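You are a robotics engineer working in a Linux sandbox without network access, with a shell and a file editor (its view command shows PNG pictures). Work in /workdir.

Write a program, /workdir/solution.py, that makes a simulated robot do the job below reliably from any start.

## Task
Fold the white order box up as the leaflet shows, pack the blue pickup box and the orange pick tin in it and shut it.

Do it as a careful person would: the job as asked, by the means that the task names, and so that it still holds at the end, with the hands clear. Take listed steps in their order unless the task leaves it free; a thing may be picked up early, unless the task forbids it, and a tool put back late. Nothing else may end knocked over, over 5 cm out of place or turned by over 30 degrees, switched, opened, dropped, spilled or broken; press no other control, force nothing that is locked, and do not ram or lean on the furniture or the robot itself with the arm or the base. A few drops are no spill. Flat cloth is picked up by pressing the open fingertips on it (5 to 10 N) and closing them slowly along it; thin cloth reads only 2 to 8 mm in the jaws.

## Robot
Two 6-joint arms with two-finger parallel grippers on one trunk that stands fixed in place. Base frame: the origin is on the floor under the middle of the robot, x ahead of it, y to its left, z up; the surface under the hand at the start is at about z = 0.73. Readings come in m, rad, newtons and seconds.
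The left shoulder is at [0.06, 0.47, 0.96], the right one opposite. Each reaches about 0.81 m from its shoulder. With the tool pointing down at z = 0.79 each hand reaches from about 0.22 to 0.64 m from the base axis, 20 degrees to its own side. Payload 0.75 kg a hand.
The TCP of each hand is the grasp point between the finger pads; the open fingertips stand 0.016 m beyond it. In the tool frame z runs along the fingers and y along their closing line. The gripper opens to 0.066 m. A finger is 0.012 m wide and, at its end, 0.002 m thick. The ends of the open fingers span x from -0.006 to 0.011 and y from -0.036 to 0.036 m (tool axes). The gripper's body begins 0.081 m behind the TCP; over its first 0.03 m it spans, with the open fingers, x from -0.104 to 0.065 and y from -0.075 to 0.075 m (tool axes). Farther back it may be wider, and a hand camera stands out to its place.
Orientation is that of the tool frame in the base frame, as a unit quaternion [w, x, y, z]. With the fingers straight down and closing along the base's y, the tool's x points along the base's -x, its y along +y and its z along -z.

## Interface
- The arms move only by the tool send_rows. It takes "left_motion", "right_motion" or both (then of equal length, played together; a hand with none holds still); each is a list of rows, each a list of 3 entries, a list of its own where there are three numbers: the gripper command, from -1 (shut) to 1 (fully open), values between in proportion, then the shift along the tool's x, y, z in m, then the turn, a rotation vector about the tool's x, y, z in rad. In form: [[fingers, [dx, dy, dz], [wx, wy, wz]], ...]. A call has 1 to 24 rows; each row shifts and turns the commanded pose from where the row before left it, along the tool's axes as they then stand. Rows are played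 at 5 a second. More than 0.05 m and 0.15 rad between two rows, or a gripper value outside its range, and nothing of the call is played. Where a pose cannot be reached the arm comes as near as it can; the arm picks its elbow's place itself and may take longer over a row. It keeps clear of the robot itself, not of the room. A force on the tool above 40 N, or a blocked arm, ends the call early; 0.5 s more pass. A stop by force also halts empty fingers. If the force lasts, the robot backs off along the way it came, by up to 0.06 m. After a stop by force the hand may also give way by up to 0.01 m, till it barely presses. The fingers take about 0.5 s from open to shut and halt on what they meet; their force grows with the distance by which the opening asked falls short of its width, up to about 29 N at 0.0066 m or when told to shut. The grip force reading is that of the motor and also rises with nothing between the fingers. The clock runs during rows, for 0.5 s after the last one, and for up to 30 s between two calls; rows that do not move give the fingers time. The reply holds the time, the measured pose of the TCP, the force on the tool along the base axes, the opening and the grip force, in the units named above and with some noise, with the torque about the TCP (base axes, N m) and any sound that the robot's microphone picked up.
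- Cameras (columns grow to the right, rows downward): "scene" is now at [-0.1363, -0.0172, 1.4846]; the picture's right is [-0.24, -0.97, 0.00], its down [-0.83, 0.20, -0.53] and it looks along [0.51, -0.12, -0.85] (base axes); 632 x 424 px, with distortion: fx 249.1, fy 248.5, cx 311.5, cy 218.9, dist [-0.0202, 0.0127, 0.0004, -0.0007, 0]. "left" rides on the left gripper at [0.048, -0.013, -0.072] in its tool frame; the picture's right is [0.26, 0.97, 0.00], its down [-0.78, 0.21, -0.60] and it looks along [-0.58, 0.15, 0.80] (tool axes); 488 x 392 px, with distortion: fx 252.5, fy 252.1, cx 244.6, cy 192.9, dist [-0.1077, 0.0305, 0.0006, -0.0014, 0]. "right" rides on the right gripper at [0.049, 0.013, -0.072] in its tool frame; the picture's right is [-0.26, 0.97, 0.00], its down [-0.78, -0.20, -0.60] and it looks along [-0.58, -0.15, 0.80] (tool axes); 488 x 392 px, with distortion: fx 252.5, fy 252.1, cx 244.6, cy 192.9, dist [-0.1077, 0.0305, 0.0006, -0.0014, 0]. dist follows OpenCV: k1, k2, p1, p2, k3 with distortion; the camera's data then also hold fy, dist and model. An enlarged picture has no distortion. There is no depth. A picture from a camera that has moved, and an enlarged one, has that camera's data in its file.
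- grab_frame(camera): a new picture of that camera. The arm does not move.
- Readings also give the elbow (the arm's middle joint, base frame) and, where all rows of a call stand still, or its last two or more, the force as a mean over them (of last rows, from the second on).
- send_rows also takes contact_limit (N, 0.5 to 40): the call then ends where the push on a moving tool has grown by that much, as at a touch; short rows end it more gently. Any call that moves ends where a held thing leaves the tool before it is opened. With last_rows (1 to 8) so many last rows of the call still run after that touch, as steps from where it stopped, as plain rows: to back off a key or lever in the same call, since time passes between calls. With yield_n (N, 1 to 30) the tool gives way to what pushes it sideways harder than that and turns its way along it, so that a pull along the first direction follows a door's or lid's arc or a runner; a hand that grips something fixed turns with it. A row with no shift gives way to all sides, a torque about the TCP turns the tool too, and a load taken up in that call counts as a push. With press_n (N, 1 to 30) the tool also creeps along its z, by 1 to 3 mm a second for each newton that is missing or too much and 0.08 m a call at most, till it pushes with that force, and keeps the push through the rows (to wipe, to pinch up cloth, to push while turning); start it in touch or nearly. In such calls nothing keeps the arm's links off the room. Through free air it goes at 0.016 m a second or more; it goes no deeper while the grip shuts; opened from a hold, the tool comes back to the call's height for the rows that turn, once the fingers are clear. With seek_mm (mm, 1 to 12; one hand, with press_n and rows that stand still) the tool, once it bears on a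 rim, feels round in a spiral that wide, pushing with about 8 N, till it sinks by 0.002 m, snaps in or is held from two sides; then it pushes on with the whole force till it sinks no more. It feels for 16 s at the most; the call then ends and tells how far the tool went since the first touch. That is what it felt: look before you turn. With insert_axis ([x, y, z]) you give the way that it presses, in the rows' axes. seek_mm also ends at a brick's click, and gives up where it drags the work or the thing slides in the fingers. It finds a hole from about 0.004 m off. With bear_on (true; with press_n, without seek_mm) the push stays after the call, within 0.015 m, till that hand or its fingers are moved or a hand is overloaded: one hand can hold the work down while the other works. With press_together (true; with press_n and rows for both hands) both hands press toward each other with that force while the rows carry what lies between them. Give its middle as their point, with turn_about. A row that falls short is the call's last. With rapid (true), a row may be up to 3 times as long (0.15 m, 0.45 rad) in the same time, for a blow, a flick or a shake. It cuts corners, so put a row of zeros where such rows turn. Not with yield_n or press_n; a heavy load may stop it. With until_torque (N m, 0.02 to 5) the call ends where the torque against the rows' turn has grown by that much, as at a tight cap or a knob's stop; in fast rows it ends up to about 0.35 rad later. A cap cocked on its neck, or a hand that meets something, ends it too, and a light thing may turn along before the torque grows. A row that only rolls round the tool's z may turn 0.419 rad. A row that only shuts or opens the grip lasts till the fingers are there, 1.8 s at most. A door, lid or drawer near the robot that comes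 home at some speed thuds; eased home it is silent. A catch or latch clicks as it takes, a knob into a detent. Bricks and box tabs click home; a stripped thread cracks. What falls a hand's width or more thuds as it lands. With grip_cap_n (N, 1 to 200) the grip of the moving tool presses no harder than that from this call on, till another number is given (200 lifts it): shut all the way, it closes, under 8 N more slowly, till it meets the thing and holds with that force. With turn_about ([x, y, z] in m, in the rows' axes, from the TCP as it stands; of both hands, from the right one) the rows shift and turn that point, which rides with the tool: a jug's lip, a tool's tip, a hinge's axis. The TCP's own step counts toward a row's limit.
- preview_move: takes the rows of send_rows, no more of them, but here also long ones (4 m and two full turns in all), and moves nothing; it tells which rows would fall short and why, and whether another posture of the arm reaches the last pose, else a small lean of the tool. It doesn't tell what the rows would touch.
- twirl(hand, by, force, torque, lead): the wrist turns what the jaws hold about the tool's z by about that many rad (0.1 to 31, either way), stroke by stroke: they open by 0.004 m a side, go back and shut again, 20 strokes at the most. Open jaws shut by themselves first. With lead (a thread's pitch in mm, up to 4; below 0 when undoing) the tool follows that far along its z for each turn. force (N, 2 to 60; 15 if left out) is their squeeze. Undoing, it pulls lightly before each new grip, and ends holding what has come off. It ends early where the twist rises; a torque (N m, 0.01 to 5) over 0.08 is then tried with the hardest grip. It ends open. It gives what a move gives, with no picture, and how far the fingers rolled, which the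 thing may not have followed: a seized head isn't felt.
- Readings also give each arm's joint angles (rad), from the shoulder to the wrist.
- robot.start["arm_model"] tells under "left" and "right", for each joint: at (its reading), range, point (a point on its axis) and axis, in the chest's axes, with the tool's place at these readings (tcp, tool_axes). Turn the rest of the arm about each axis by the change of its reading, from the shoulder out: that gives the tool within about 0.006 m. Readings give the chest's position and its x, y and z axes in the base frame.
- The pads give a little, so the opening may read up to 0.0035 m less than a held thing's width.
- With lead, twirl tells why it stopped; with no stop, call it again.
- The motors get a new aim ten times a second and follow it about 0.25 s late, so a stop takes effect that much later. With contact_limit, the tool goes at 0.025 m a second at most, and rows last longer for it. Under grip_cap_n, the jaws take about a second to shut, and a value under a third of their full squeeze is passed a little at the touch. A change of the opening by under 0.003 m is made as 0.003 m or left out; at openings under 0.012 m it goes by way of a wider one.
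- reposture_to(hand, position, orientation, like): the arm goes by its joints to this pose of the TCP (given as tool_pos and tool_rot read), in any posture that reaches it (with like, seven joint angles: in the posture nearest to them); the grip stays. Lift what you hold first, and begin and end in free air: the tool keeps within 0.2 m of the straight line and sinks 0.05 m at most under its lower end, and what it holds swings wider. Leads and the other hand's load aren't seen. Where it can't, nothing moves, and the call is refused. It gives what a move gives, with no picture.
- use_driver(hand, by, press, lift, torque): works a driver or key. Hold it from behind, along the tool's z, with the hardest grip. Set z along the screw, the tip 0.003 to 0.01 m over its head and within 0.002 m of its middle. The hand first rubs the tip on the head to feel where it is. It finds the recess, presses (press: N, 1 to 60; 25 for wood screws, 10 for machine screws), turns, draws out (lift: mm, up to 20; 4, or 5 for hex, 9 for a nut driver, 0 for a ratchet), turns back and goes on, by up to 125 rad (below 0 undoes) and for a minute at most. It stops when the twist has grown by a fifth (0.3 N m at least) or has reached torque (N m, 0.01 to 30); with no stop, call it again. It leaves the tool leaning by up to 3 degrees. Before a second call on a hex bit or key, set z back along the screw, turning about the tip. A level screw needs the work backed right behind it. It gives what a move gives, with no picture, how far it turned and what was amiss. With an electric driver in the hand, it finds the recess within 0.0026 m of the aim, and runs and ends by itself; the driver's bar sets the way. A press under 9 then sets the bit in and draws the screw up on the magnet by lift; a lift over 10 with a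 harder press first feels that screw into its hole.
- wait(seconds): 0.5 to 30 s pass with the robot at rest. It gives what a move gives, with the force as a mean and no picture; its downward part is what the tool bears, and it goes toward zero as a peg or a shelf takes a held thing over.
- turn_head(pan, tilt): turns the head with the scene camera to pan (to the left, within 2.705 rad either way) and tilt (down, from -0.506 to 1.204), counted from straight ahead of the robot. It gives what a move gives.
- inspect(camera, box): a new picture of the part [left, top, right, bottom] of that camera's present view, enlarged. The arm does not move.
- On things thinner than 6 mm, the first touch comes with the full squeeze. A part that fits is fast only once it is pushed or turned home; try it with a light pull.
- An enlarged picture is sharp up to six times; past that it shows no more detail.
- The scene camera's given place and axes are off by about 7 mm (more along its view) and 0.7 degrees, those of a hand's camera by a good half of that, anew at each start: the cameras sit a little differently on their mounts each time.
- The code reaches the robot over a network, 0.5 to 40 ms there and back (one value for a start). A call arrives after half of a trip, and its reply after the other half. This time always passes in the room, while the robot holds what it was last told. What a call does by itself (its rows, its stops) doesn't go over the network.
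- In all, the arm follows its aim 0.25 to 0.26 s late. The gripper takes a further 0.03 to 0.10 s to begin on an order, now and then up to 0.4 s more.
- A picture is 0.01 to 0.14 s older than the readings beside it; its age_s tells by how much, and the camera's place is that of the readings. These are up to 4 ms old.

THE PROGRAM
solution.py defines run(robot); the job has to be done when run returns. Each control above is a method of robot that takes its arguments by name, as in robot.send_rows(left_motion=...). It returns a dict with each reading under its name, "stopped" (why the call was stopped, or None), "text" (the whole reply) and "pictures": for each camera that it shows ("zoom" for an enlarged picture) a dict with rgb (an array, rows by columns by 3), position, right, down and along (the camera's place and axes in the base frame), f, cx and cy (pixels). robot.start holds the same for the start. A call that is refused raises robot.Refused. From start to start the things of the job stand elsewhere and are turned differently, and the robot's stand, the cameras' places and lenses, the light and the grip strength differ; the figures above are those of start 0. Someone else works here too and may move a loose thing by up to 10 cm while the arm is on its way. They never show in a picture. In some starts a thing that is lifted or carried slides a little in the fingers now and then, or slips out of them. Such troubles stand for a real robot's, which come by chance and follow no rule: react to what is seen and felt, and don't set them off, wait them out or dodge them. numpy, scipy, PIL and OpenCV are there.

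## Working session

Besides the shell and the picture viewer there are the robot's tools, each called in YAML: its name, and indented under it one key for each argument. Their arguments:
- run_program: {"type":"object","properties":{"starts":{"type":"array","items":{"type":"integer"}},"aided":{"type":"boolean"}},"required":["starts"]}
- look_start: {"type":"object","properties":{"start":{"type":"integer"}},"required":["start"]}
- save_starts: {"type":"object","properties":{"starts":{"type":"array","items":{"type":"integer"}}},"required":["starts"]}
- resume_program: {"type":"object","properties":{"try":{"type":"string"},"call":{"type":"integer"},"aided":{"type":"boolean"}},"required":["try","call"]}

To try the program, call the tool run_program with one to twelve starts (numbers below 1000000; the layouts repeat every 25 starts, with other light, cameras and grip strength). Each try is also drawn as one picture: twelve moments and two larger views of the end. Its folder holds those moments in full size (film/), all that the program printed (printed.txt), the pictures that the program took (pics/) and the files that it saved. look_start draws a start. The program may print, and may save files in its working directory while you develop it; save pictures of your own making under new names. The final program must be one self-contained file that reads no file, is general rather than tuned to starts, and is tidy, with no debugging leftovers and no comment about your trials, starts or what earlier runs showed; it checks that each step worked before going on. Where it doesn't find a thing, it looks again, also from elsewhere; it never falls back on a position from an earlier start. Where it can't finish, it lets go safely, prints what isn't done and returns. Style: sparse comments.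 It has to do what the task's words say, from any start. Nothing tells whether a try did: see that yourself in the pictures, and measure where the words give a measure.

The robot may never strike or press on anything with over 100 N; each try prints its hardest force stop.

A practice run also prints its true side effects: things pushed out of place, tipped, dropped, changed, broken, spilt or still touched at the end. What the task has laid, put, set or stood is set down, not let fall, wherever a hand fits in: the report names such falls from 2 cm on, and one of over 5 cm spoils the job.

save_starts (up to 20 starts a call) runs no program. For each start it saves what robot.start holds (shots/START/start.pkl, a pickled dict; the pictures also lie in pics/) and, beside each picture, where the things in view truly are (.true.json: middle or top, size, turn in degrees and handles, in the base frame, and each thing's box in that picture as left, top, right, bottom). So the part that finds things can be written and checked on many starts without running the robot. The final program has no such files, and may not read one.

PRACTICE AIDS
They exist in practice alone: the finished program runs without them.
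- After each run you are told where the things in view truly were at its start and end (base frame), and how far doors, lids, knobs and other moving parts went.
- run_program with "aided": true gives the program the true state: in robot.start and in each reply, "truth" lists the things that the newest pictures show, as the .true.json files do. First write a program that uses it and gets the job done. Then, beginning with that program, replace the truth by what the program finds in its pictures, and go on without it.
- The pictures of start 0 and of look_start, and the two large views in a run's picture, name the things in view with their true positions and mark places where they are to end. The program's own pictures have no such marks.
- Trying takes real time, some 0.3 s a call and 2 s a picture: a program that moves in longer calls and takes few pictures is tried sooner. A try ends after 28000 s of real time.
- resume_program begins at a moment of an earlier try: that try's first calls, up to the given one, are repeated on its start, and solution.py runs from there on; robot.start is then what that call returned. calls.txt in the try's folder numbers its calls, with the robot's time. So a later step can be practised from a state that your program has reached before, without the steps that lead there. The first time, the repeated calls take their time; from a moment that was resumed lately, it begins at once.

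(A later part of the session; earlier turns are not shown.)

```bash
cd /workdir && cat src/c_see.py src/c_see2.py src/d_eyes.py
```

```text
class View:
    """A picture without distortion, its camera, and the pixels where the robot hides the view."""

    def __init__(self, picture):
        self.K = np.array([[picture['f'], 0, picture['cx']], [0, picture.get('fy', picture['f']), picture['cy']], [0, 0, 1]])
        self.p = np.array(picture['position'], float)
        self.R = Rot.from_matrix(np.column_stack([picture[k] for k in ('right', 'down', 'along')])).as_matrix()
        rgb = np.ascontiguousarray(picture['rgb'])
        self.rgb = rgb if picture.get('dist') is None else cv2.undistort(rgb, self.K, np.array(picture['dist']))
        self.log = np.log(cv2.GaussianBlur(self.rgb.astype(np.float32), (0, 0), 0.7) + 8)
        self.size = self.rgb.shape[:2]
        self.hidden = np.zeros(self.size, np.uint8)

    def seen_from(self, p, R):
        view = copy.copy(self)
        view.p, view.R = p, R
        return view

    def nudged(self, by):
        return self.seen_from(self.p + by[:3], rotv(by[3:]) @ self.R)

    def project(self, P):
        d = (P - self.p) @ self.R
        return d[..., :2] / np.maximum(d[..., 2:], 0.01) * self.K[[0, 1], [0, 1]] + self.K[:2, 2], d[..., 2]

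    def cover(self, mask, points):
        xy = np.clip(self.project(points)[0], -4000, 4000)
        return cv2.fillConvexPoly(mask, cv2.convexHull(np.int32(xy * 8)), 1, shift=3)


def sample(image, xy, how=cv2.INTER_LINEAR, outside=0):
    xy = xy.astype(np.float32)
    return cv2.remap(image, xy[..., 0], xy[..., 1], how, borderValue=outside)


def draw(view, box):
    """Which panel each pixel shows and how near, the side of each panel that the camera sees, and the panels' axes."""
    R, t = folded = fold(box.angles)
    axes = box.B @ R
    facing = np.sign(np.einsum('ij,ij->i', view.p - box.c - t @ box.B.T * MM, axes[:, :, 2]))
    label, near = np.full(view.size, -1, np.int16), np.zeros(view.size, np.float32)
    for i, name in enumerate(NAMES):
        P = box.place(np.full(len(PANELS[name][3]), i), [(u, v, HALF * facing[i]) for u, v in PANELS[name][3]], folded)
        depth, ahead = (P - view.p) @ view.R[:, 2] - 0.02, []
        for a, b, da, db in zip(P, np.roll(P, -1, 0), depth, np.roll(depth, -1)):
            ahead += [a] * int(da > 0) + [a + (b - a) * da / (da - db) for _ in range(int(da * db < 0))]
        if len(ahead) < 3:
            continue
        xy = view.project(np.array(ahead))[0]
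        (left, top), (right, bottom) = np.clip([xy.min(0) - 1, xy.max(0) + 2], 0, view.size[::-1]).astype(int)
        if right > left and bottom > top:
            part = np.s_[top:bottom, left:right]
            inside = cv2.fillPoly(np.zeros(label[part].shape, np.uint8), [np.int32((xy - [left, top]) * 8)], 1, shift=3)
            plane = axes[i, :, 2] @ view.R @ np.linalg.inv(view.K) / (axes[i, :, 2] @ (P[0] - view.p) + 1e-9)
            nearness = np.minimum(plane[0] * np.arange(left, right) + (plane[1] * np.arange(top, bottom) + plane[2])[:, None], 1 / max(depth.min(), 0.001))
            front = (inside > 0) & (nearness > near[part])
            label[part][front], near[part][front] = i, nearness[front]
    return label, near, facing, axes


class Edges:
    """The box's edges that a view should show: free ones against the table, steps in shade, and the dark bands of cut edges."""

    def __init__(self, view, box):
        self.label, near, facing, axes = draw(view, box)
        folded, normals = fold(box.angles), axes[:, :, 2] * facing[:, None]
        sight = view.p - box.place(OWNER, POINTS, folded)
        band = np.einsum('ni,nij,nj->n', sight, axes[OWNER], np.cross(ALONG, Z)) / np.linalg.norm(sight, axis=1)
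        band = CUT & (band > 0.6) & (view.p[2] - sight[:, 2] > TABLE + 0.012)
        points = POINTS + HALF * (facing[OWNER] * ~band)[:, None] * Z
        xy, depth = view.project(box.place(OWNER, points, folded))
        along = view.project(box.place(OWNER, points + ALONG, folded))[0] - xy
        length = np.linalg.norm(along, axis=1) + 1e-9
        out = along[:, ::-1] * [1, -1] * -(facing[OWNER] / length)[:, None]
        pixel = depth / view.K[0, 0] / MM
        gap = np.maximum(2.5, 2.0 / pixel)

        def at(image, way, outside=0):
            return sample(image, (xy + out * (gap * way)[:, None])[:, None], cv2.INTER_NEAREST, outside)[:, 0]
        inner, outer, farther = (at(self.label, way, -2) for way in (-1, 1, 2.2))
        behind = 1 / np.maximum(at(near, 1), 1e-3) - depth
        bent = np.einsum('ij,ij->i', normals[OWNER], normals[outer]) < 0.8
        free = (outer == -1) & (farther == -1) & ~band
        keep = np.where(band, at(near, 0) * (depth - 0.008) < 1,
                        (inner == OWNER) & (free | (outer >= 0) & (behind > -0.004) & (bent | (behind > 0.012))))
        keep &= (depth > 0.03) & (length * pixel > 0.3) & (at(self.label, -2, -2) > -2) & (at(view.hidden, 0) == 0)
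        self.view, self.owner, self.points, self.xy, self.out = view, OWNER[keep], points[keep], xy[keep], out[keep]
        ground = view.p - sight * ((view.p[2] - TABLE) / np.maximum(sight[:, 2:], 1e-6))
        free &= (np.abs(ground[:, :2] - (0.44, 0.1)) < (0.24, 0.55)).all(1)
        self.free, self.band, self.pixel = free[keep], band[keep], pixel[keep]

    def contrast(self, steps):
        """How strong an edge there is so many pixels outside each point."""
        if not len(self.xy):
            return np.zeros((0, len(steps)))
        line, along = self.xy[:, None] + self.out[:, None] * steps[:, None], self.out[:, ::-1] * [1, -1]

        def tone(way):
            return sum(sample(self.view.log, line + (self.out * np.reshape(way, (-1, 1)) + along * b)[:, None]) for b in (-1.5, 0, 1.5)) / 3
        rise = tone(1) - tone(-1)
        strength = np.where(self.free[:, None], rise[..., 1] - 2 * rise[..., 0], np.abs(rise[..., 0]))
        if self.band.any():
            a, b, c = (tone(way * (1.2 + 1.8 / self.pixel))[..., 2] for way in (-1, 0, 1))
            strength = np.where(self.band[:, None], 0.4 * (np.minimum(a, c) + (a + c) / 2) - 0.8 * b, strength)
        return strength

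    def search(self, reach):
        """Move each point to the likeliest edge within reach (pixels)."""
        steps = np.arange(-reach - 1, reach + 1.01, 0.5)
        strength = self.contrast(steps)
        a, b, c = strength[:, :-2], strength[:, 1:-1], strength[:, 2:]
        merit = np.where((b >= a) & (b > c), np.tanh(b / 0.35) * np.exp(-0.5 * (steps[1:-1] / reach) ** 2), 0)
        k, rows = merit.argmax(1), np.arange(len(merit))
        a, b, c = a[rows, k], b[rows, k], c[rows, k]
        self.off = steps[k + 1] + np.clip(0.25 * (a - c) / np.minimum(a - 2 * b + c, -1e-6), -0.5, 0.5)
        self.found = self.xy + self.out * self.off[:, None]
        self.weight = np.clip((b - 0.05) / 0.2, 0, 1) * (merit[rows, k] > 0) * np.where(self.free | self.band, 1, 0.5)
        return self

    def miss(self, box, view, folded):
        return ((view.project(box.place(self.owner, self.points, folded))[0] - self.found) * self.out).sum(1)

    def share(self):
        worth = np.where(self.free | self.band, 1, 0.25)
        return float(worth[(self.weight > 0.2) & (np.abs(self.off) < 1.5)].sum() / max(worth.sum(), 30))

    def support(self):
        """For each point, from -1 to 1, whether the picture has an edge there."""
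        strength = self.contrast(np.arange(-2, 2.1)).max(1, initial=0)
        return np.where(self.free | self.band, np.tanh((strength - 0.14) / 0.1), 0.5 * np.tanh((strength - 0.07) / 0.07))


def fit(model, sigma, reaches):
    """Least squares on the edges. model(x) gives a box and its views; x is expected within sigma of zero."""
    def miss(x):
        box, views = model(x * sigma)
        folded = fold(box.angles)
        return np.concatenate([e.miss(box, view, folded) for e, view in zip(edges, views)])
    x, one = np.zeros(len(sigma)), np.eye(len(sigma))
    for reach in reaches:
        box, views = model(x * sigma)
        edges = [Edges(view, box).search(reach) for view in views]
        r, step = miss(x), 0 * x
        J = np.column_stack([(miss(x + d * 1e-3) - r) / 1e-3 for d in one])
        for _ in range(6):
            w = np.concatenate([e.weight for e in edges]) / (1 + ((r + J @ step) / (0.3 * reach)) ** 2) / reach ** 2
            step = -np.linalg.solve(J.T @ (J * w[:, None]) + one, J.T @ (w * r) + x)
        x = x + step
    return x * sigma, edges


def find_fingers(view):
    """How far a hand camera truly sits from its given place; the view is in the tool's frame and shows the open fingers."""
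    down, lines = np.linspace(2, 26, 13)[:, None], []
    for s in (1, -1):
        for start, way, steps, off in (((0, 33, 0), X, np.linspace(-3.5, 3.5, 6)[:, None], Z), ((-4.82, 33, 0), (-0.351, 0.094, -1), down, -X),
                                       ((4.82, 35.84, 0), (0.213, 0.395, -1), down, (1, 0.5, 0.6))):
            lines += [np.array([start + t * way, way, off]) * [1, s, 1] * MM for t in steps]
    P, along, off = np.transpose(lines, (1, 0, 2))
    xy = view.project(P)[0]
    out = (view.project(P + along)[0] - xy)[:, ::-1] * [1, -1]
    out *= np.sign(((view.project(P + off)[0] - xy) * out).sum(1, keepdims=True)) / np.linalg.norm(out, axis=1, keepdims=True)
    grey, best = cv2.GaussianBlur(view.rgb.astype(np.float32).mean(2), (0, 0), 0.7), np.zeros(3)
    for step, count, apart, image in ((1, 12, 2.5, np.log(grey + 8)), (0.25, 8, 1, grey / 300)):
        grid = best + np.array(list(itertools.product(np.arange(-count, count + 1), repeat=3))) * step * MM
        xy = view.project(P - grid[:, None])[0]
        best = grid[np.tanh(sample(image, xy + apart * out) - sample(image, xy - apart * out)).sum(1).argmax()]
    return best


class Item:
    """A thing to pack: a block, the height at which its paint begins, the hue that tells it from the ground, and its spot in the tray (mm)."""

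    def __init__(self, name, size, bare, hue, spot):
        self.name, self.size, self.bare, self.hue, self.spot = name, np.array(size) * MM, bare * MM, np.float32(hue), spot

    def across(self, view, places, gap):
        """The hue inside and outside the four sides of the outline; a place is the middle of the foot and the yaw."""
        angle, half = places[:, 3:] + np.arange(4) * np.pi / 2, np.resize(self.size[:2], 4)[:, None] / 2
        out = np.stack([np.cos(angle), np.sin(angle), 0 * angle], -1)
        middle = places[:, None, :3] + out * half
        middle[..., 2] += np.where(((view.p - middle) * out).sum(-1) < 0, self.size[2], self.bare)
        P = middle[:, :, None] + (np.cross(Z, out) * half[::-1])[:, :, None] * np.linspace(-0.7, 0.7, 5)[:, None]
        way = out[:, :, None] * (gap + view.project(P)[1][..., None] / view.K[0, 0])
        return np.array([sample(view.tint, view.project(P + t * way)[0].reshape(-1, 20, 2), outside=np.nan).reshape(-1, 4, 5) for t in (-2.5, -1, 1, 2.5)])

    def sharpness(self, views, places, gap):
        steps = [(b - c) / (np.maximum(np.abs(a - d), np.abs(b - c)) + 0.03) for a, b, c, d in (self.across(view, places, gap) for view in views)]
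        sides = np.nan_to_num(steps).mean(3)
        return sides.max(0).mean(1) + sides.max(0).min(1) + sides.mean((0, 2))

    def proof(self, views, place):
        """The share of the ground round the outline, on its worst side, that has less of the hue than nearly all within."""
        sides = []
        for view in views:
            inner, outer = np.split(self.across(view, place[None], 0.002)[:, 0], 2)
            sides.append((outer < np.percentile(np.nan_to_num(inner, nan=9), 12) - 0.01).mean((0, 2)))
        return (np.max(sides, 0).min() + np.max(sides, 0).mean()) / 2

    def find(self, views, middle, reach):
        """The item's place within reach of the middle, or None."""
        for view in views:
            view.tint = np.where(view.hidden, np.nan, view.log @ self.hue)
        xs, ys = (np.arange(m - r, m + r, 0.007) for m, r in zip(middle, np.resize(reach, 2)))
        layers = [np.array(list(itertools.product(xs, ys, [TABLE + 0.006], [yaw * DEG]))) for yaw in range(0, 180, 15)]
        places, scores = np.vstack(layers), np.concatenate([self.sharpness(views, layer, 0.005) for layer in layers])
        steps, found = np.array(list(itertools.product((0, -1, 1), repeat=4))) * [1, 1, 1.5, 25], []
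        for _ in range(16):
            place = places[scores.argmax()]
            scores[np.linalg.norm((places - place) * [1, 1, 0, 0.03], axis=1) < 0.02] = -9
            for gap in (4, 4, 3, 3, 2, 2, 2, 1.5, 1.5, 1, 1, 0.5):
                near = place + steps * gap * MM / 2
                near[:, 2] = np.clip(near[:, 2], TABLE - 0.002, TABLE + 0.012)
                place = near[self.sharpness(views, near, gap * MM).argmax()]
            found.append(place)
        proofs = np.array([self.proof(views, place) for place in found])
        best = (proofs + 0.4 * self.sharpness(views, np.array(found), 0.001)).argmax()
        self.scores = np.sort(proofs[[np.linalg.norm(p[:2] - found[best][:2]) > 0.04 for p in found]])[-1:].round(2), proofs[best].round(2)  #D
        return found[best] if proofs[best] > 0.74 else None


GOODS = (Item('blue pickup box', (100, 52, 21), 0, (-0.5, 0, 0.5), (-28, -15)),
         Item('orange pick tin', (59, 41, 17), 13, (1, -1.35, 0.35), (38, -20)))


CELL = 0.004
PLAN = np.stack(np.meshgrid(np.arange(-0.1, 1.2, CELL), np.arange(-0.75, 0.95, CELL), TABLE, indexing='ij'), -1)[:, :, 0]
CUBE = np.array(list(itertools.product((-1, 1), repeat=3)))
# Hand poses over the blank for calibration: place (mm), lean along u and v, roll (degrees).
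SURVEY = {'left': [(-100, 270, 130, -10, -30, -20), (60, 130, 70, 0, 30, -170), (-80, 100, 130, 40, -40, 100),
                   (-160, 160, 110, 40, 15, -60), (-10, -190, 90, 10, -35, 40), (-60, -120, 50, -15, -25, 10)],
          'right': [(-60, -140, 70, 40, -35, 160), (-40, -190, 60, -5, 15, 80), (-70, -190, 80, 20, 40, 80),
                    (-110, -90, 50, -25, 40, 10), (-150, 60, 140, 20, 35, -50), (-160, -90, 90, 30, -10, 70)]}


def corners(box):
    return [box.place(np.full(len(panel[3]), i), np.pad(panel[3], ((0, 0), (0, 1)))) for i, panel in enumerate(PANELS.values())]


def warmth(view):
    """For each pixel: 1 where it is warmer and lighter than the table, -1 where it is like it, 0 where hidden."""
    tone = view.log[..., 0] - 0.88 * view.log[..., 1]
    xy = view.project(PLAN[95:190:2, 110:340:2])[0]
    table = sample(tone, xy)[sample(view.hidden, xy, cv2.INTER_NEAREST, 1) == 0]
    return np.tanh((tone - np.percentile(table, 15) - 0.1) / 0.04) * (view.hidden == 0)


def locate(view, box, turns, reach):
    """Where the box's shadow on the table, as the camera casts it, best matches what isn't table."""
    seen = sample(warmth(view), view.project(PLAN)[0]).astype(np.float32)
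    best, home = (-np.inf,), np.round((box.c - PLAN[0, 0])[:2] / CELL).astype(int)
    count = int(reach / CELL)
    seen = cv2.getRectSubPix(seen, (2 * (count + 130) + 1,) * 2, (int(home[1]), int(home[0])))
    for turn in turns:
        shadow = np.zeros((261, 261), np.uint8)
        for P in corners(Box(box.c, box.yaw + turn * DEG, box.angles)):
            P = view.p + (P - view.p) * (view.p[2] - TABLE) / (view.p[2] - P[:, 2:])
            cv2.fillPoly(shadow, [np.int32(((P - PLAN[tuple(home)])[:, 1::-1] / CELL + 130) * 8)], 1, shift=3)
        pattern = 2.0 * shadow - cv2.dilate(shadow, np.ones((11, 11))) - 0.75 * cv2.erode(shadow, np.ones((11, 11)))
        _, score, _, at = cv2.minMaxLoc(cv2.matchTemplate(seen, np.float32(pattern / np.abs(pattern).sum()), cv2.TM_CCORR))
        best = max(best, (score, turn, at))
    score, turn, at = best
    return Box(box.c[:2] + (np.array(at[::-1]) - count) * CELL, box.yaw + turn * DEG, box.angles), score


def moved(box, by, names=()):
    return Box(box.c[:2] + by[:2], box.yaw + by[2], {**box.angles, **{name: box.angles[name] + a for name, a in zip(names, by[3:])}})


def track(views, was, changes, fixed=(), far=False):
    """Fit the box to the scene's view and those of the hands; the creases in changes should have moved to those angles, but may not have."""
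    bare, old, expected = [np.minimum(warmth(view), 0) for view in views], was.angles, was.but(changes).angles

    def merit(box, views):
        edges = [Edges(view, box) for view in views]
        return sum(e.support().sum() + table[e.label >= 0].sum() * np.median(np.r_[e.pixel, 1]) ** 2 / 40 for e, table in zip(edges, bare))

    def refine(box, reaches):
        loose = [name for name in NAMES[1:] if name not in fixed and (name in changes or box.angles[name] > 2)]

        def model(x):
            return moved(box, x, loose), views[:1] + [view.nudged(by) for view, by in zip(views[1:], x[3 + len(loose):].reshape(-1, 6))]
        sigma = [0.01, 0.01, 0.05] + [5 if name in changes else 2 for name in loose] + ([0.002] * 3 + [0.005] * 3) * len(views[1:])
        return model(fit(model, np.array(sigma), reaches)[0])

    def unbend(box, seen):
        """Try other angles for the creases that have moved or don't match."""
        edges = [Edges(view, box) for view in seen]
        owner, support = np.concatenate([e.owner for e in edges]), np.concatenate([e.support() for e in edges])
        for name in NAMES[1:]:
            if name not in fixed and (name in changes or len(views) > 2 and support[owner == NAMES.index(name)].sum() < -3):
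                hinged = name in ('back wall', 'lid')
                angles = np.r_[box.angles[name], 0:max(old[name], expected[name], 0 if hinged else 92) + 20:3 if hinged else 6]
                box = max((box.but({name: a}) for a in angles), key=lambda b: merit(b, seen) - min(abs(b.angles[name] - expected[name]), 40) / 8)
        if 'lid' in changes:
            back, lid = box.angles['back wall'], box.angles['lid']
            box = max((box.bent(back + d, lid - d * k) for d in range(-36, 37, 4) for k in (1.05, 1.25) if -5 <= back + d < 95), key=lambda b: merit(b, seen))
        return box

    def search(guess):
        found = locate(views[0], guess, np.arange(-48, 49, 3) if far else np.arange(-12, 13, 2), 0.2 if far else 0.045)[0]
        box, seen = max((refine(start, (10, 7, 4)) for start in (found, guess)), key=lambda fitted: merit(*fitted))
        between = [box.but({name: old[name] + (angle - old[name]) * t for name, angle in changes.items()}) for t in np.linspace(1, 0, 9)]
        box = max([box] + between, key=lambda box: merit(box, seen))
        for _ in range(3):
            before = box
            box, seen = refine(unbend(box, seen), (7, 5, 3, 2))
            if all(abs(box.angles[name] - before.angles[name]) < 5 for name in NAMES):
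                break
        return box, seen
    guesses = [was.but(changes)] + [was] * int(len(views) > 2 and any(abs(expected[name] - old[name]) > 15 for name in changes))
    box, seen = max(map(search, guesses), key=lambda fitted: merit(*fitted))
    return box, [Edges(view, box).search(2).share() for view in seen], merit(box, seen)


class Camera:
    """A hand's camera: its given and its true place in the tool's frame."""

    def __init__(self, arm, picture):
        view, self.arm = View(picture), arm
        self.given = self.true = view.seen_from(arm.R.T @ (view.p - arm.tip), arm.R.T @ view.R)

    def shoot(self, robot):
        """A view, and the joints' readings for it."""
        view = View(robot.grab_frame(camera=self.arm.name)['pictures'][self.arm.name])
        R = view.R @ self.given.R.T
        return view, self.arm.ik(view.p - R @ self.given.p, R)[0]

    def learn(self, views):
        """Find the fingers, which stay put in these views."""
        still = copy.copy(self.given)
        still.rgb = np.max([view.rgb for view in views], 0)
        grey = still.rgb.mean(2)
        still.hidden = cv2.dilate(np.uint8(grey < 0.5 * np.percentile(grey, 70)), np.ones((15, 15)))
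        self.true = still.seen_from(still.p + find_fingers(still), still.R)

    def turned(self, by):
        return self.true.seen_from(rotv(by) @ self.true.p, rotv(by) @ self.true.R)

    def placed(self, view, q, by=np.zeros(9)):
        p, R = self.arm.chain(q + self.arm.offset + by[:6])[:2]
        true = self.turned(by[6:])
        view = view.seen_from(p + R @ true.p, R @ true.R)
        view.hidden = true.hidden
        return view


class Eyes(Motion):
    def __init__(self, robot):
        super().__init__(robot)
        self.scene, self.fix = View(robot.start['pictures']['scene']), np.zeros(6)
        self.cameras = {arm: Camera(arm, robot.start['pictures'][arm.name]) for arm in self.arms}
        self.fixed, self.calibrated = (), False

    def mask(self, view):
        view.cover(view.hidden, np.array([(x, y, 0.835) for x in (-0.3, 0.197) for y in (-0.7, 0.7)]))
        for arm in self.arms:
            joints = arm.chain(arm.q)[3]
            fingers = [np.array([(x, s * (arm.opening / 2 + y), z) for xs, ys, z in (((-0.009, 0.009), (-0.004, 0.007), 0.004), ((-0.028, 0.028), (-0.002, 0.034), -0.06), ((-0.028, 0.028), (-0.002, 0.034), -0.1))
                                 for x in xs for y in ys]) for s in (1, -1)]
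            parts = [np.vstack([joints[i] + CUBE * r, joints[k] + CUBE * r]) for i, k, r in ((1, 2, 0.05), (2, 4, 0.033))]
            for part in parts + [arm.tip + points @ arm.R.T for points in (*fingers, HULL[:16] * 1.08, np.vstack([HULL[:8], HULL[16:]]) * 1.08)]:
                view.cover(view.hidden, part)
        return view

    def zoom(self, points, margin=0.06):
        """An enlarged view of the scene round these points."""
        xy = self.scene.project((points[:, None] + CUBE * margin * [1, 1, 0]).reshape(-1, 3))[0]
        size = np.array(self.scene.size[::-1])
        half = np.array([3, 2]) * int(np.clip(np.ceil((np.ptp(xy, axis=0) / [6, 4]).max()), 18, size[0] // 6))
        middle = np.clip((xy.min(0) + xy.max(0)) // 2, half, size - half).astype(int)
        reply = self.robot.inspect(camera='scene', box=np.r_[middle - half, middle + half].tolist())
        return self.mask(View(reply['pictures']['zoom']).nudged(self.fix))

    def look(self, changes=None):
        """Bring the model of the box up to date; parked hands look too. A box that has been moved is sought farther off."""
        changes, box = changes or {}, self.box
        hands = [self.shoot(arm) for arm in self.arms if self.calibrated and arm.parked()]
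        for far, enough in ((False, 0.58), (True, 2), (False, 0.42)):
            guess = Box(box.c, box.yaw, self.box.angles)
            views = [self.zoom(np.vstack(corners(guess) + corners(guess.but(changes))), 0.18 if far else 0.05)] + hands
            box, shares, _ = track(views, guess, changes, self.fixed if self.calibrated else NAMES, far)
            self.views, self.shares = views, [round(share, 1) for share in shares]  #D
            if (shares[0] + np.mean(shares)) / 2 > enough:
                self.box = box
                return box
        raise Failed('the order box was lost from sight')

    def find_blank(self):
        """Find the flat box; its known size also tells roughly where the scene camera sits."""
        def nudge(x):
            return x[3:9] + x[9] * np.r_[self.scene.R[:, 2], 0, 0, 0]
        for pan in (0, 0.5, -0.5, None):
            view = self.zoom(np.array([[0.15, -0.3, TABLE], [0.7, 0.6, TABLE]]))
            box = locate(view, Box((0.42, 0.1), 0), range(-180, 180, 4), 0.3)[0]
            sigma = np.array([0.04, 0.04, 0.1] + [0.004] * 3 + [0.008] * 3 + [0.025])
            x, (edges,) = fit(lambda x: (moved(box, x), [view.nudged(nudge(x))]), sigma, (20, 14, 10, 6, 4, 3))
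            if edges.share() > 0.5:
                self.fix = self.fix + nudge(x)
                return moved(box, x)
            if pan is not None:
                self.take(self.robot.turn_head(pan=pan, tilt=0.95))
                self.scene = View(self.robot.grab_frame(camera='scene')['pictures']['scene'])
        raise Failed('the flat order box was not found')

    def shoot(self, arm):
        return self.cameras[arm].placed(*self.cameras[arm].shoot(self.robot))

    def find(self, item):
        """Look for an item from the head, and then through the right hand's camera from over the table."""
        arm, shots = self.right, []
        for spot in (None, (0.36, -0.29), self.box.at(-20, -70)[:2], (0.52, -0.27), (0.3, -0.18), (0.52, -0.12), (0.4, -0.4)):
            if spot is not None:
                self.travel(arm, arm.finger(np.r_[spot, TABLE + 0.14]).but(w=JAWS))
            shots.append(self.shoot(arm))
            views = [self.zoom(np.array([[0.25, -0.45, TABLE], [0.7, 0.2, TABLE]]))] + shots[-2:]
            place = item.find(views, (0.48, -0.15), (0.3, 0.45))
            self.keep('goods', (views, item.name, place))  #D
            if place is not None:
                return place
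        raise Failed(f'the {item.name} was not found')

    def calibrate(self):
        """Find the joints' offsets and the cameras' true places from pictures of the flat blank."""
        box = self.box
        shots, scenes = [], [self.zoom(np.vstack(corners(box)))]
        for arm, camera in self.cameras.items():
            for u, v, z, a, b, roll in SURVEY[arm.name]:
                self.travel(arm, Pose(box.at(u, v, z), box.B @ frame([np.tan(a * DEG), np.tan(b * DEG), -1], [-sin(roll), cos(roll), 0])))
                shots.append((arm, *camera.shoot(self.robot)))
            self.park(arm)
            shots.append((arm, *camera.shoot(self.robot)))
            camera.learn([view for owner, view, _ in shots if owner is arm])
        scenes.append(self.zoom(np.vstack(corners(box))))
        own = {self.left: np.s_[9:18], self.right: np.s_[18:]}

        def model(x):
            return moved(box, x), [self.cameras[arm].placed(view, q, x[own[arm]]) for arm, view, q in shots] + [scene.nudged(x[3:9]) for scene in scenes]
        sigma = np.array([0.02, 0.02, 0.04] + [0.007, 0.007, 0.007, 0.012, 0.012, 0.012] + [0.02, 0.01, 0.01, 0.04, 0.03, 0.04, 0.003, 0.003, 0.003] * 2)
        x, edges = fit(model, sigma, (40, 28, 20, 14, 10, 7, 5, 4, 3))
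        self.keep('cal', (shots, scenes, box, [c.true for c in self.cameras.values()]))  #D
        self.say('cal', round(min(e.share() for e in edges), 1))  #D
        if np.median([e.share() for e in edges]) < 0.4 or min(e.share() for e in edges[-2:]) < 0.5:
            raise Failed('the pictures of the blank do not agree')
        self.fix, self.calibrated = self.fix + x[3:9], True
        for arm, camera in self.cameras.items():
            arm.correct(x[own[arm]][:6])
            camera.true = camera.turned(x[own[arm]][6:])
        self.box = moved(box, x)
```

```bash
cd /workdir && cat src/e_tray.py
```

```text
SIDE = {-1: 'left', 1: 'right'}
END = {-1: 'front', 1: 'back'}


def moment(angle, rest):
    """What a crease of 190 mm takes to hold at this angle (N mm)."""
    return 230 * np.clip((angle - rest) / (rest * 2 / 3 + 13.5), 0, 1)


class Crease:
    """A crease that lies on the table, and a hand set to it that leans toward its shoulder."""

    def __init__(self, box, name, arm, along, lean):
        _, (u, v), out, _ = PANELS[name]
        self.name, self.lean, self.width = name, lean, 50.3
        self.n = box.B @ np.array([*out, 0.0])
        self.a = np.cross(Z, self.n)
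        self.flip = np.sign(self.a @ (arm.shoulder - box.at(u, v)))
        self.a *= self.flip
        self.o = box.at(u, v) + self.a * along * MM

    def tip(self, out, z, w, push=(0, 0), tilt=12, lean=None):
        """The outer fingertip so far outside the crease and above the table; a tilt raises the inner one."""
        lean = self.lean if lean is None else lean
        across = cos(tilt) * self.n - sin(tilt) * Z
        back = cos(lean) * (cos(tilt) * Z + sin(tilt) * self.n) + sin(lean) * self.a
        p = self.o + (self.n * out + Z * (z + 5 * sin(lean))) * MM - across * w / 2
        return Pose(p, frame(-back, self.flip * across), w, push[0] * self.n + push[1] * Z, self.flip * Y * w / 2)

    def bend(self, angle, depth, w, rest, squeeze=0.0):
        """The finger holds the flap at this angle, its tip so far past the flap's edge."""
        along, normal = np.array([cos(angle), sin(angle)]), np.array([-sin(angle), cos(angle)])
        slope = min(17, 90 - angle)
        tip = self.width * along - HALF * normal + [0, HALF] - depth * np.array([sin(slope), cos(slope)])
        push = moment(angle, rest) / (self.width - depth * (slope < 17)) * normal - squeeze * along
        return self.tip(tip[0], max(tip[1], 0), w, push)

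    def anchor(self, arm):
        """Take the crease's place from where the fingertip has met the work."""
        self.o = self.o + arm.tip + arm.R @ arm.aim.at - arm.aim.p - arm.aim.R @ arm.aim.at

    def felt(self, arm):  #D
        d = (arm.tip + arm.R @ (self.flip * Y) * arm.opening / 2 - self.o) / MM  #D
        return np.round([d @ self.n, d[2] - 5 * sin(self.lean)]).astype(int).tolist()  #D


class Tray(Eyes):
    """Steps 2 to 5 of the leaflet."""

    def shift(self, goal, spots):
        """Slide the box to the goal under two fingers."""
        ways = {}
        for arm, choice in zip(self.arms, spots):
            tracks = [[arm.finger(b.at(u, v, 3)) for b in self.box.stages(goal, 4)] for u, v in choice if v > -98 or self.box.angles['front wall'] < 5]
            ways[arm] = max(tracks, key=lambda way: min(arm.room(way), 0.3))
        self.move({arm: arm.route(way[0].up(0.015), TABLE + 0.1) for arm, way in ways.items()}, free=True)
        self.move({arm: [way[0], way[0].but(F=-10 * Z)] + [p.but(F=3 * unit(way[-1].p - way[-2].p) - 10 * Z) for p in way[1:] + way[-1:] * 2]
                   + [way[-1].but(F=-6 * Z), way[-1], way[-1].up(0.015)] for arm, way in ways.items()}, step=0.012)
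        self.move({arm: [way[-1].up(0.08)] for arm, way in ways.items()})
        self.box = Box(goal.c, goal.yaw, self.box.angles)

    def hold(self, arm, p, press=17, lean=22, out=None):
        """The pose in which shut fingers press on a point."""
        pose = arm.finger(p, lean, out).but(F=-press * Z)
        return max((pose.but(R=pose.R @ rotv(Z * roll * DEG)) for roll in (0, 30, -30, 60, -60)), key=lambda pose: min(arm.room([pose]), 0.9))

    def against(self, arm, way, other, hold):
        """Move one hand while the other holds the work against its push."""
        self.move({arm: way, other: [hold.but(F=hold.F - 0.6 * p.F * [1, 1, 0]) for p in way]})

    def engage(self, arm, c, w, other, hold, push):
        """Pin the blank with one hand; slide a fingertip of the other along the table to the flap's edge."""
        rest = self.box.angles[c.name]
        edge, away = c.width * (cos(rest) - 0.3 * sin(rest)), c.width + 10
        self.move({arm: arm.route(c.tip(away, 30, w), TABLE + 0.09), other: other.route(hold.up(0.03), TABLE + 0.09)}, free=True)
        self.move({arm: [c.tip(away, 12, w)], other: [hold.up(0.012)]}, free=True, step=0.008)
        self.move({arm: [c.tip(away, 0, w), c.tip(away, 0, w, (0, -5))], other: [hold.up(0), hold]}, step=0.005)
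        self.against(arm, [c.tip(edge + 5, 0, w, (-3, -4)), c.tip(edge, 0, w, (-6, -4)), c.tip(edge, 0, w, (-push, -4))], other, hold)
        self.say('engaged', round(edge), c.felt(arm))  #D
        c.anchor(arm)
        return edge

    def hands(self, s):
        """The hand that folds this side, and the one that holds."""
        return (self.left, self.right) if s > 0 else (self.right, self.left)

    def pry(self, s):
        """Break in the crease of one side: that side is pinned, and the blank is lifted by its other edge."""
        arm, other = self.hands(-s)
        c, hold, w = Crease(self.box, SIDE[-s] + ' side', arm, 0, 22), self.hold(other, self.box.at(120 * s, 0, 3)), 0.05
        push = 10 if self.box.angles[c.name] < 4 else 6
        span = 183 + self.engage(arm, c, w, other, hold, push)
        need = 270 / span

        def lift(t):
            return c.tip(span * cos(t) - 183, span * sin(t), w, (-push * cos(t) - need * sin(t), need * cos(t) - push * sin(t)))
        self.against(arm, [lift(t) for t in (1.5, 4, 7, 11, 16, 21, 26, 31, 36, 37)], other, hold)
        self.say('pried', SIDE[s] + ' side')  #D
        self.against(arm, [lift(t) for t in (30, 22, 14, 8, 4)] + [c.tip(c.width, 15, w), c.tip(c.width + 15, 15, w)], other, hold)
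        self.move({arm: [arm.aim.up(0.06)], other: [hold.up(0), hold.up(0.08)]})

    def sweep(self, s, top=142):
        """Fold a side in, far enough over for it to spring back upright."""
        arm, other = self.hands(s)
        c, w, rest = Crease(self.box, SIDE[s] + ' side', arm, 20, 30), 0.036, self.box.angles[SIDE[s] + ' side']
        hold = self.hold(other, self.box.at(-40 * s, 60 * other.side, 3), 17, 28, -other.side * self.box.B @ Y)
        if rest < 16:
            self.engage(arm, c, w, other, hold, 7)
        else:
            outside = c.tip(c.width * cos(rest) + 12, max(c.width * sin(rest) - 15, 3), w)
            self.move({arm: arm.route(outside.up(0.04), TABLE + 0.09), other: other.route(hold.up(0.012), TABLE + 0.09)}, free=True)
            self.move({arm: [outside], other: [hold.up(0), hold]}, step=0.012)
        squeeze = 8 * (rest < 45)
        for pair in np.reshape(np.r_[rest + 6, rest + 14, np.linspace(rest + 24, top, 11), top], (-1, 2)):
            self.against(arm, [c.bend(t, min(15, c.width * sin(rest) + 0.3 * (t - rest)), w, rest, squeeze * cos(min(1.2 * t, 90))) for t in pair], other, hold)
            arm.lean_in()
        self.say('swept', c.name)  #D
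        self.relax()
        self.against(arm, [c.bend(t, 15, w, 75) for t in np.linspace(top - 10, 68, 5)] + [c.tip(26, 70, w)], other, hold)
        self.move({arm: [arm.aim.up(0.02)], other: [hold.up(0), hold.up(0.09)]})

    def round_ear(self, s, e, lean, top=162):
        """One finger takes an ear round by its free end, then the jaws pinch it toward its side."""
        def pose(angle, push=1.3):
            late = np.clip(angle / 90, 0, 1)
            r = (56 - 0.33 * lean) * (1 - late) + 38 * late
            w = min(60, 2 * r * sin(angle) - 8) if angle > 90 else np.clip(1.2 * angle, 0, 60)
            p = self.box.at(s * (99.5 - r * sin(angle) + w / 2), -1.8 + e * (93.2 + r * cos(angle)), 27)
            R = frame([0, -e * sin(lean), -cos(lean)], X * e)
            return Pose(p, self.box.B @ R, w * MM, self.box.B @ [-s * cos(angle), -e * sin(angle), 0] * push * (angle < 140))
        return ([pose(-36, 0)] + [pose(t) for t in (-10, 5, 20, 35, 50, 50, 65, 80, 95, 110, 125, 140, 152, top, top, top, top)]
                + [pose(t, 0) for t in (140, 115, 90, 65)])

    def ear(self, s, e):
        """Fold in an ear at the back (e = 1) or the front. For a side's first ear the holding finger backs that side."""
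        arm, other = self.hands(e)
        u, v, lean = (69 * s, -56, 41) if e > 0 else (8, 62, 32)
        hold = other.finger(self.box.at(u, v, 3), lean, self.box.B @ Y * e).but(F=-15 * Z)
        way = max((self.round_ear(s, e, lean) for lean in (30, 20, 10, 38, 45)), key=lambda way: min(arm.room(way), 0.3))
        self.move({arm: arm.route(way[0].up(0.045), TABLE + 0.09), other: other.route(hold.up(0.055), TABLE + 0.09)}, free=True)
        self.go(other, hold.up(0.012), free=True, step=0.015)
        self.move({arm: way[:1], other: [hold.up(0), hold]}, step=0.015)
        self.go(arm, *way[1:7])
        self.say('half', f'{SIDE[s]} {END[e]} ear', SIDE[s] + ' side', round(e * (arm.tip - arm.aim.p) @ self.box.B @ Y / MM))  #D
        if e * (arm.tip - arm.aim.p) @ self.box.B @ Y > 0.012:
            self.go(arm, *[pose.but(p=pose.p + self.box.B @ [0, 0.025 * e, 0], F=0 * Z) for pose in (arm.aim, way[2], way[0])])
            raise Failed('an ear jammed')
        self.go(arm, *way[7:-4])
        self.say('round', f'{SIDE[s]} {END[e]} ear')  #D
        self.go(arm, *way[-4:], way[-1].up(0.06))
        self.go(other, hold.up(0), hold.up(0.09))

    def astride(self, s, v):
        """Shut jaws at the foot of a side wall, leaning so that they hold it upright."""
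        return Pose(self.box.at(s * 92.5, v, 9), self.box.B @ frame([s * sin(9), -sin(30), -cos(30)], X), 0.0)

    def wide(self, take, s, w):
        """The same, with the jaws so far open round the leaning wall."""
        return take.but(p=take.p + w * (self.box.B @ X * s * 0.4 * cos(self.box.angles[SIDE[s] + ' side']) + Z / 8), w=w)

    def pinch(self, arm, take, s):
        self.go(arm, *[self.wide(take, s, w) for w in (0.056, 0.056, 0.04, 0.02, 0, 0, 0)], grip_cap_n=14, step=0.02)
        if not 0.001 < self.grip(arm, take, 14) < 0.006:
            raise Failed(f'a side wall was not gripped (jaws at {arm.opening:.4f})')

    def unpinch(self, arm, take):
        self.go(arm, take, *[take.but(w=w).up(h) for w, h in ((0, 0), (0.012, 0.001), (0.014, 0.002), (0.02, 0.012), (0.034, 0.025))],
                take.but(w=0.04).up(0.08), step=0.02)

    def tip_tray(self):
        """Break in the front crease: the front wall is pinned and the tray is tipped by its near side, pinched upright."""
        box, arm, other = self.box, self.left, self.right
        hold = self.hold(other, box.at(0, -120, 3), 17, 34, box.B @ Y)
        take, hinge = self.astride(-1, 28), box.at(0, -98.3, HALF)

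        def tipped(angle):
            Q = rotv(box.B @ X * angle * DEG)
            return Pose(hinge + Q @ (take.p - hinge), Q @ take.R, 0.0, Q @ Z * 2.2 * (angle > 0))
        self.move({arm: arm.route(self.wide(take, -1, 0.056).up(0.06), TABLE + 0.09), other: other.route(hold.up(0.012), TABLE + 0.09)}, free=True)
        self.go(other, hold.up(0), hold)
        self.pinch(arm, take, -1)
        self.go(arm, *[tipped(t) for t in np.linspace(5, 40, 8)], tipped(40))
        self.say('tipped', 'left side', 'front wall')  #D
        self.go(arm, *[tipped(t).but(F=0 * Z) for t in (34, 27, 20, 15)])
        self.go(other, hold.up(0), hold.up(0.07), other.finger(box.at(0, -300, 150), 30))
        self.go(arm, *[tipped(t).but(F=0 * Z) for t in (10, 5, 0, 0)])

    def roll(self):
        """Stand the front wall up and roll its inner wall over the ears, till its tabs click into the floor."""
        arm, other, near, flat = self.right, self.left, self.astride(-1, 28), self.box.angles['front wall'] < 8
        if flat:
            self.tip_tray()
        else:
            self.travel(other, self.wide(near, -1, 0.056).up(0.06), TABLE + 0.09)
            self.pinch(other, near, -1)
        self.go(other, near.up(-0.003).but(F=-15 * Z))
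        box = self.look({'left side': 90, 'front wall': 14 if flat else self.box.angles['front wall']})
        if box.angles['front wall'] < 6:
            raise Failed('the front crease was not broken in')
        c, far = Crease(box, 'front wall', arm, 25, 20), self.astride(1, 15)
        names = 'front wall', 'wall top', 'inner wall'  #D

        def lead(out, z, tilt, w, push=(0, 0)):
            """The leading fingertip at this place; the other trails it."""
            pose = c.tip(out + w * cos(tilt), z - w * sin(tilt), w * MM, push, tilt, 22 * (1 - tilt / 45))
            return pose.but(at=-pose.at)

        def under(angle, r):
            return lead(r * cos(angle), r * sin(angle) + HALF, 45, 0, (-2.8 * sin(angle), 2.8 * cos(angle)))

        def over(angle, r, tilt, w):
            return lead(-3 - 4 * min(angle / 135, 1) - r * sin(angle) + 2 * cos(angle), 53 + r * cos(angle) + 2 * sin(angle), tilt, w,
                        (-7 * max(cos(angle), 0), -7 * sin(angle)))

        def vice(w, tilt):
            return lead(0, 0, tilt, w).but(p=lead(-max(w, 10) / 2 + 2, 3, 0, 0).p)
        rest, hold = box.angles['front wall'], other.aim
        if box.angles['wall top'] + box.angles['inner wall'] < 35:
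            end, low = 106 * cos(rest), max(104 * sin(rest) - 11, 7)
            self.travel(arm, lead(end + 13, low + 9, 45, 0), TABLE + 0.09)
            self.against(arm, [lead(end + out, low, 45, 0) for out in (13, 2, -9)], other, hold)
            self.against(arm, [under(t, r) for t, r in ((rest + 4, 93), (rest + 12, 89), *[(t, 84) for t in np.linspace(rest + 24, 90, 5)])], other, hold)
            way = [over(10, 33, 45, 20), over(25, 34, 45, 42), over(40, 35, 45, 56), over(55, 35, 42, 58)]
        else:
            self.travel(arm, lead(25, 78, 50, 66), TABLE + 0.1)
            way = [lead(out, z, tilt, 66, (-3, 0)) for out, z, tilt in ((8, 76, 50), (-10, 77, 49), (-25, 77, 47), (-35, 73, 43))]
        self.against(arm, way + [over(76, 35, 33, 56)], other, hold)
        self.say('over', *names)  #D
        self.unpinch(other, hold.up(0.003))
        self.travel(other, self.wide(far, 1, 0.056).up(0.063))
        self.pinch(other, far, 1)
        self.go(other, far.up(-0.003).but(F=-8 * Z))
        self.go(arm, over(85, 35, 28, 52), over(92, 35, 24, 49), over(105, 35, 17, 46), over(120, 36, 9, 42))
        self.go(arm, over(135, 40, 0, 40), over(146, 47, -4, 36), over(152, 53, -5, 33), *[lead(-29, 3, -5, 33)] * 2, grip_cap_n=200)
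        self.say('down', *names, 'left front ear', 'right front ear')  #D
        self.go(arm, *[vice(w, tilt) for w, tilt in ((26, -5), (20, -3), (14, -1), (7, 1), (0, 3), (0, 5), (0, 5))])
        for _ in range(4):
            if arm.opening > 0.0105:
                self.go(arm, *[vice(0, tilt) for tilt in (0, -5, -5, 0, 6, 6)])
        self.say('vice', *names)  #D
        self.unpinch(other, far)
        self.go(arm, *[vice(0, 0)] * 3, grip_cap_n=10)
        for attempt, inward in enumerate((4, 2, 6, 0, 4)):
            if self.clicks:
                break
            top = box.at(70, (arm.tip - box.c) @ box.B @ Y / MM + inward, 52)
            press = other.finger(top, 35, box.B @ [-sin(12), -cos(12), 0]).but(F=-(18 + 3 * attempt) * box.B @ [0, 0.3, 1])
            self.travel(other, press.up(0.018), TABLE + (0.07 if attempt else 0.085))
            self.go(other, press.up(0), step=0.007)
            self.against(other, [press.up(0).toward(press, t) for t in (0.2, 0.4, 0.6, 0.8, 1, 1)], arm, vice(0, 0))
            self.say('press', self.clicks, 'wall top', np.round(box.B.T @ (other.tip - arm.tip) / MM).tolist())  #D
            if not self.clicks:
                self.release(arm, vice(0, 0), 0.014)
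                self.grip(arm, vice(0, 0), 10)
            self.go(other, press.up(0), press.up(0.018))
        self.go(other, other.aim.but(p=box.at(50, 10, 105)))
        self.release(arm, vice(0, 0), 0.026)
        self.go(arm, arm.aim.up(0.07))
```

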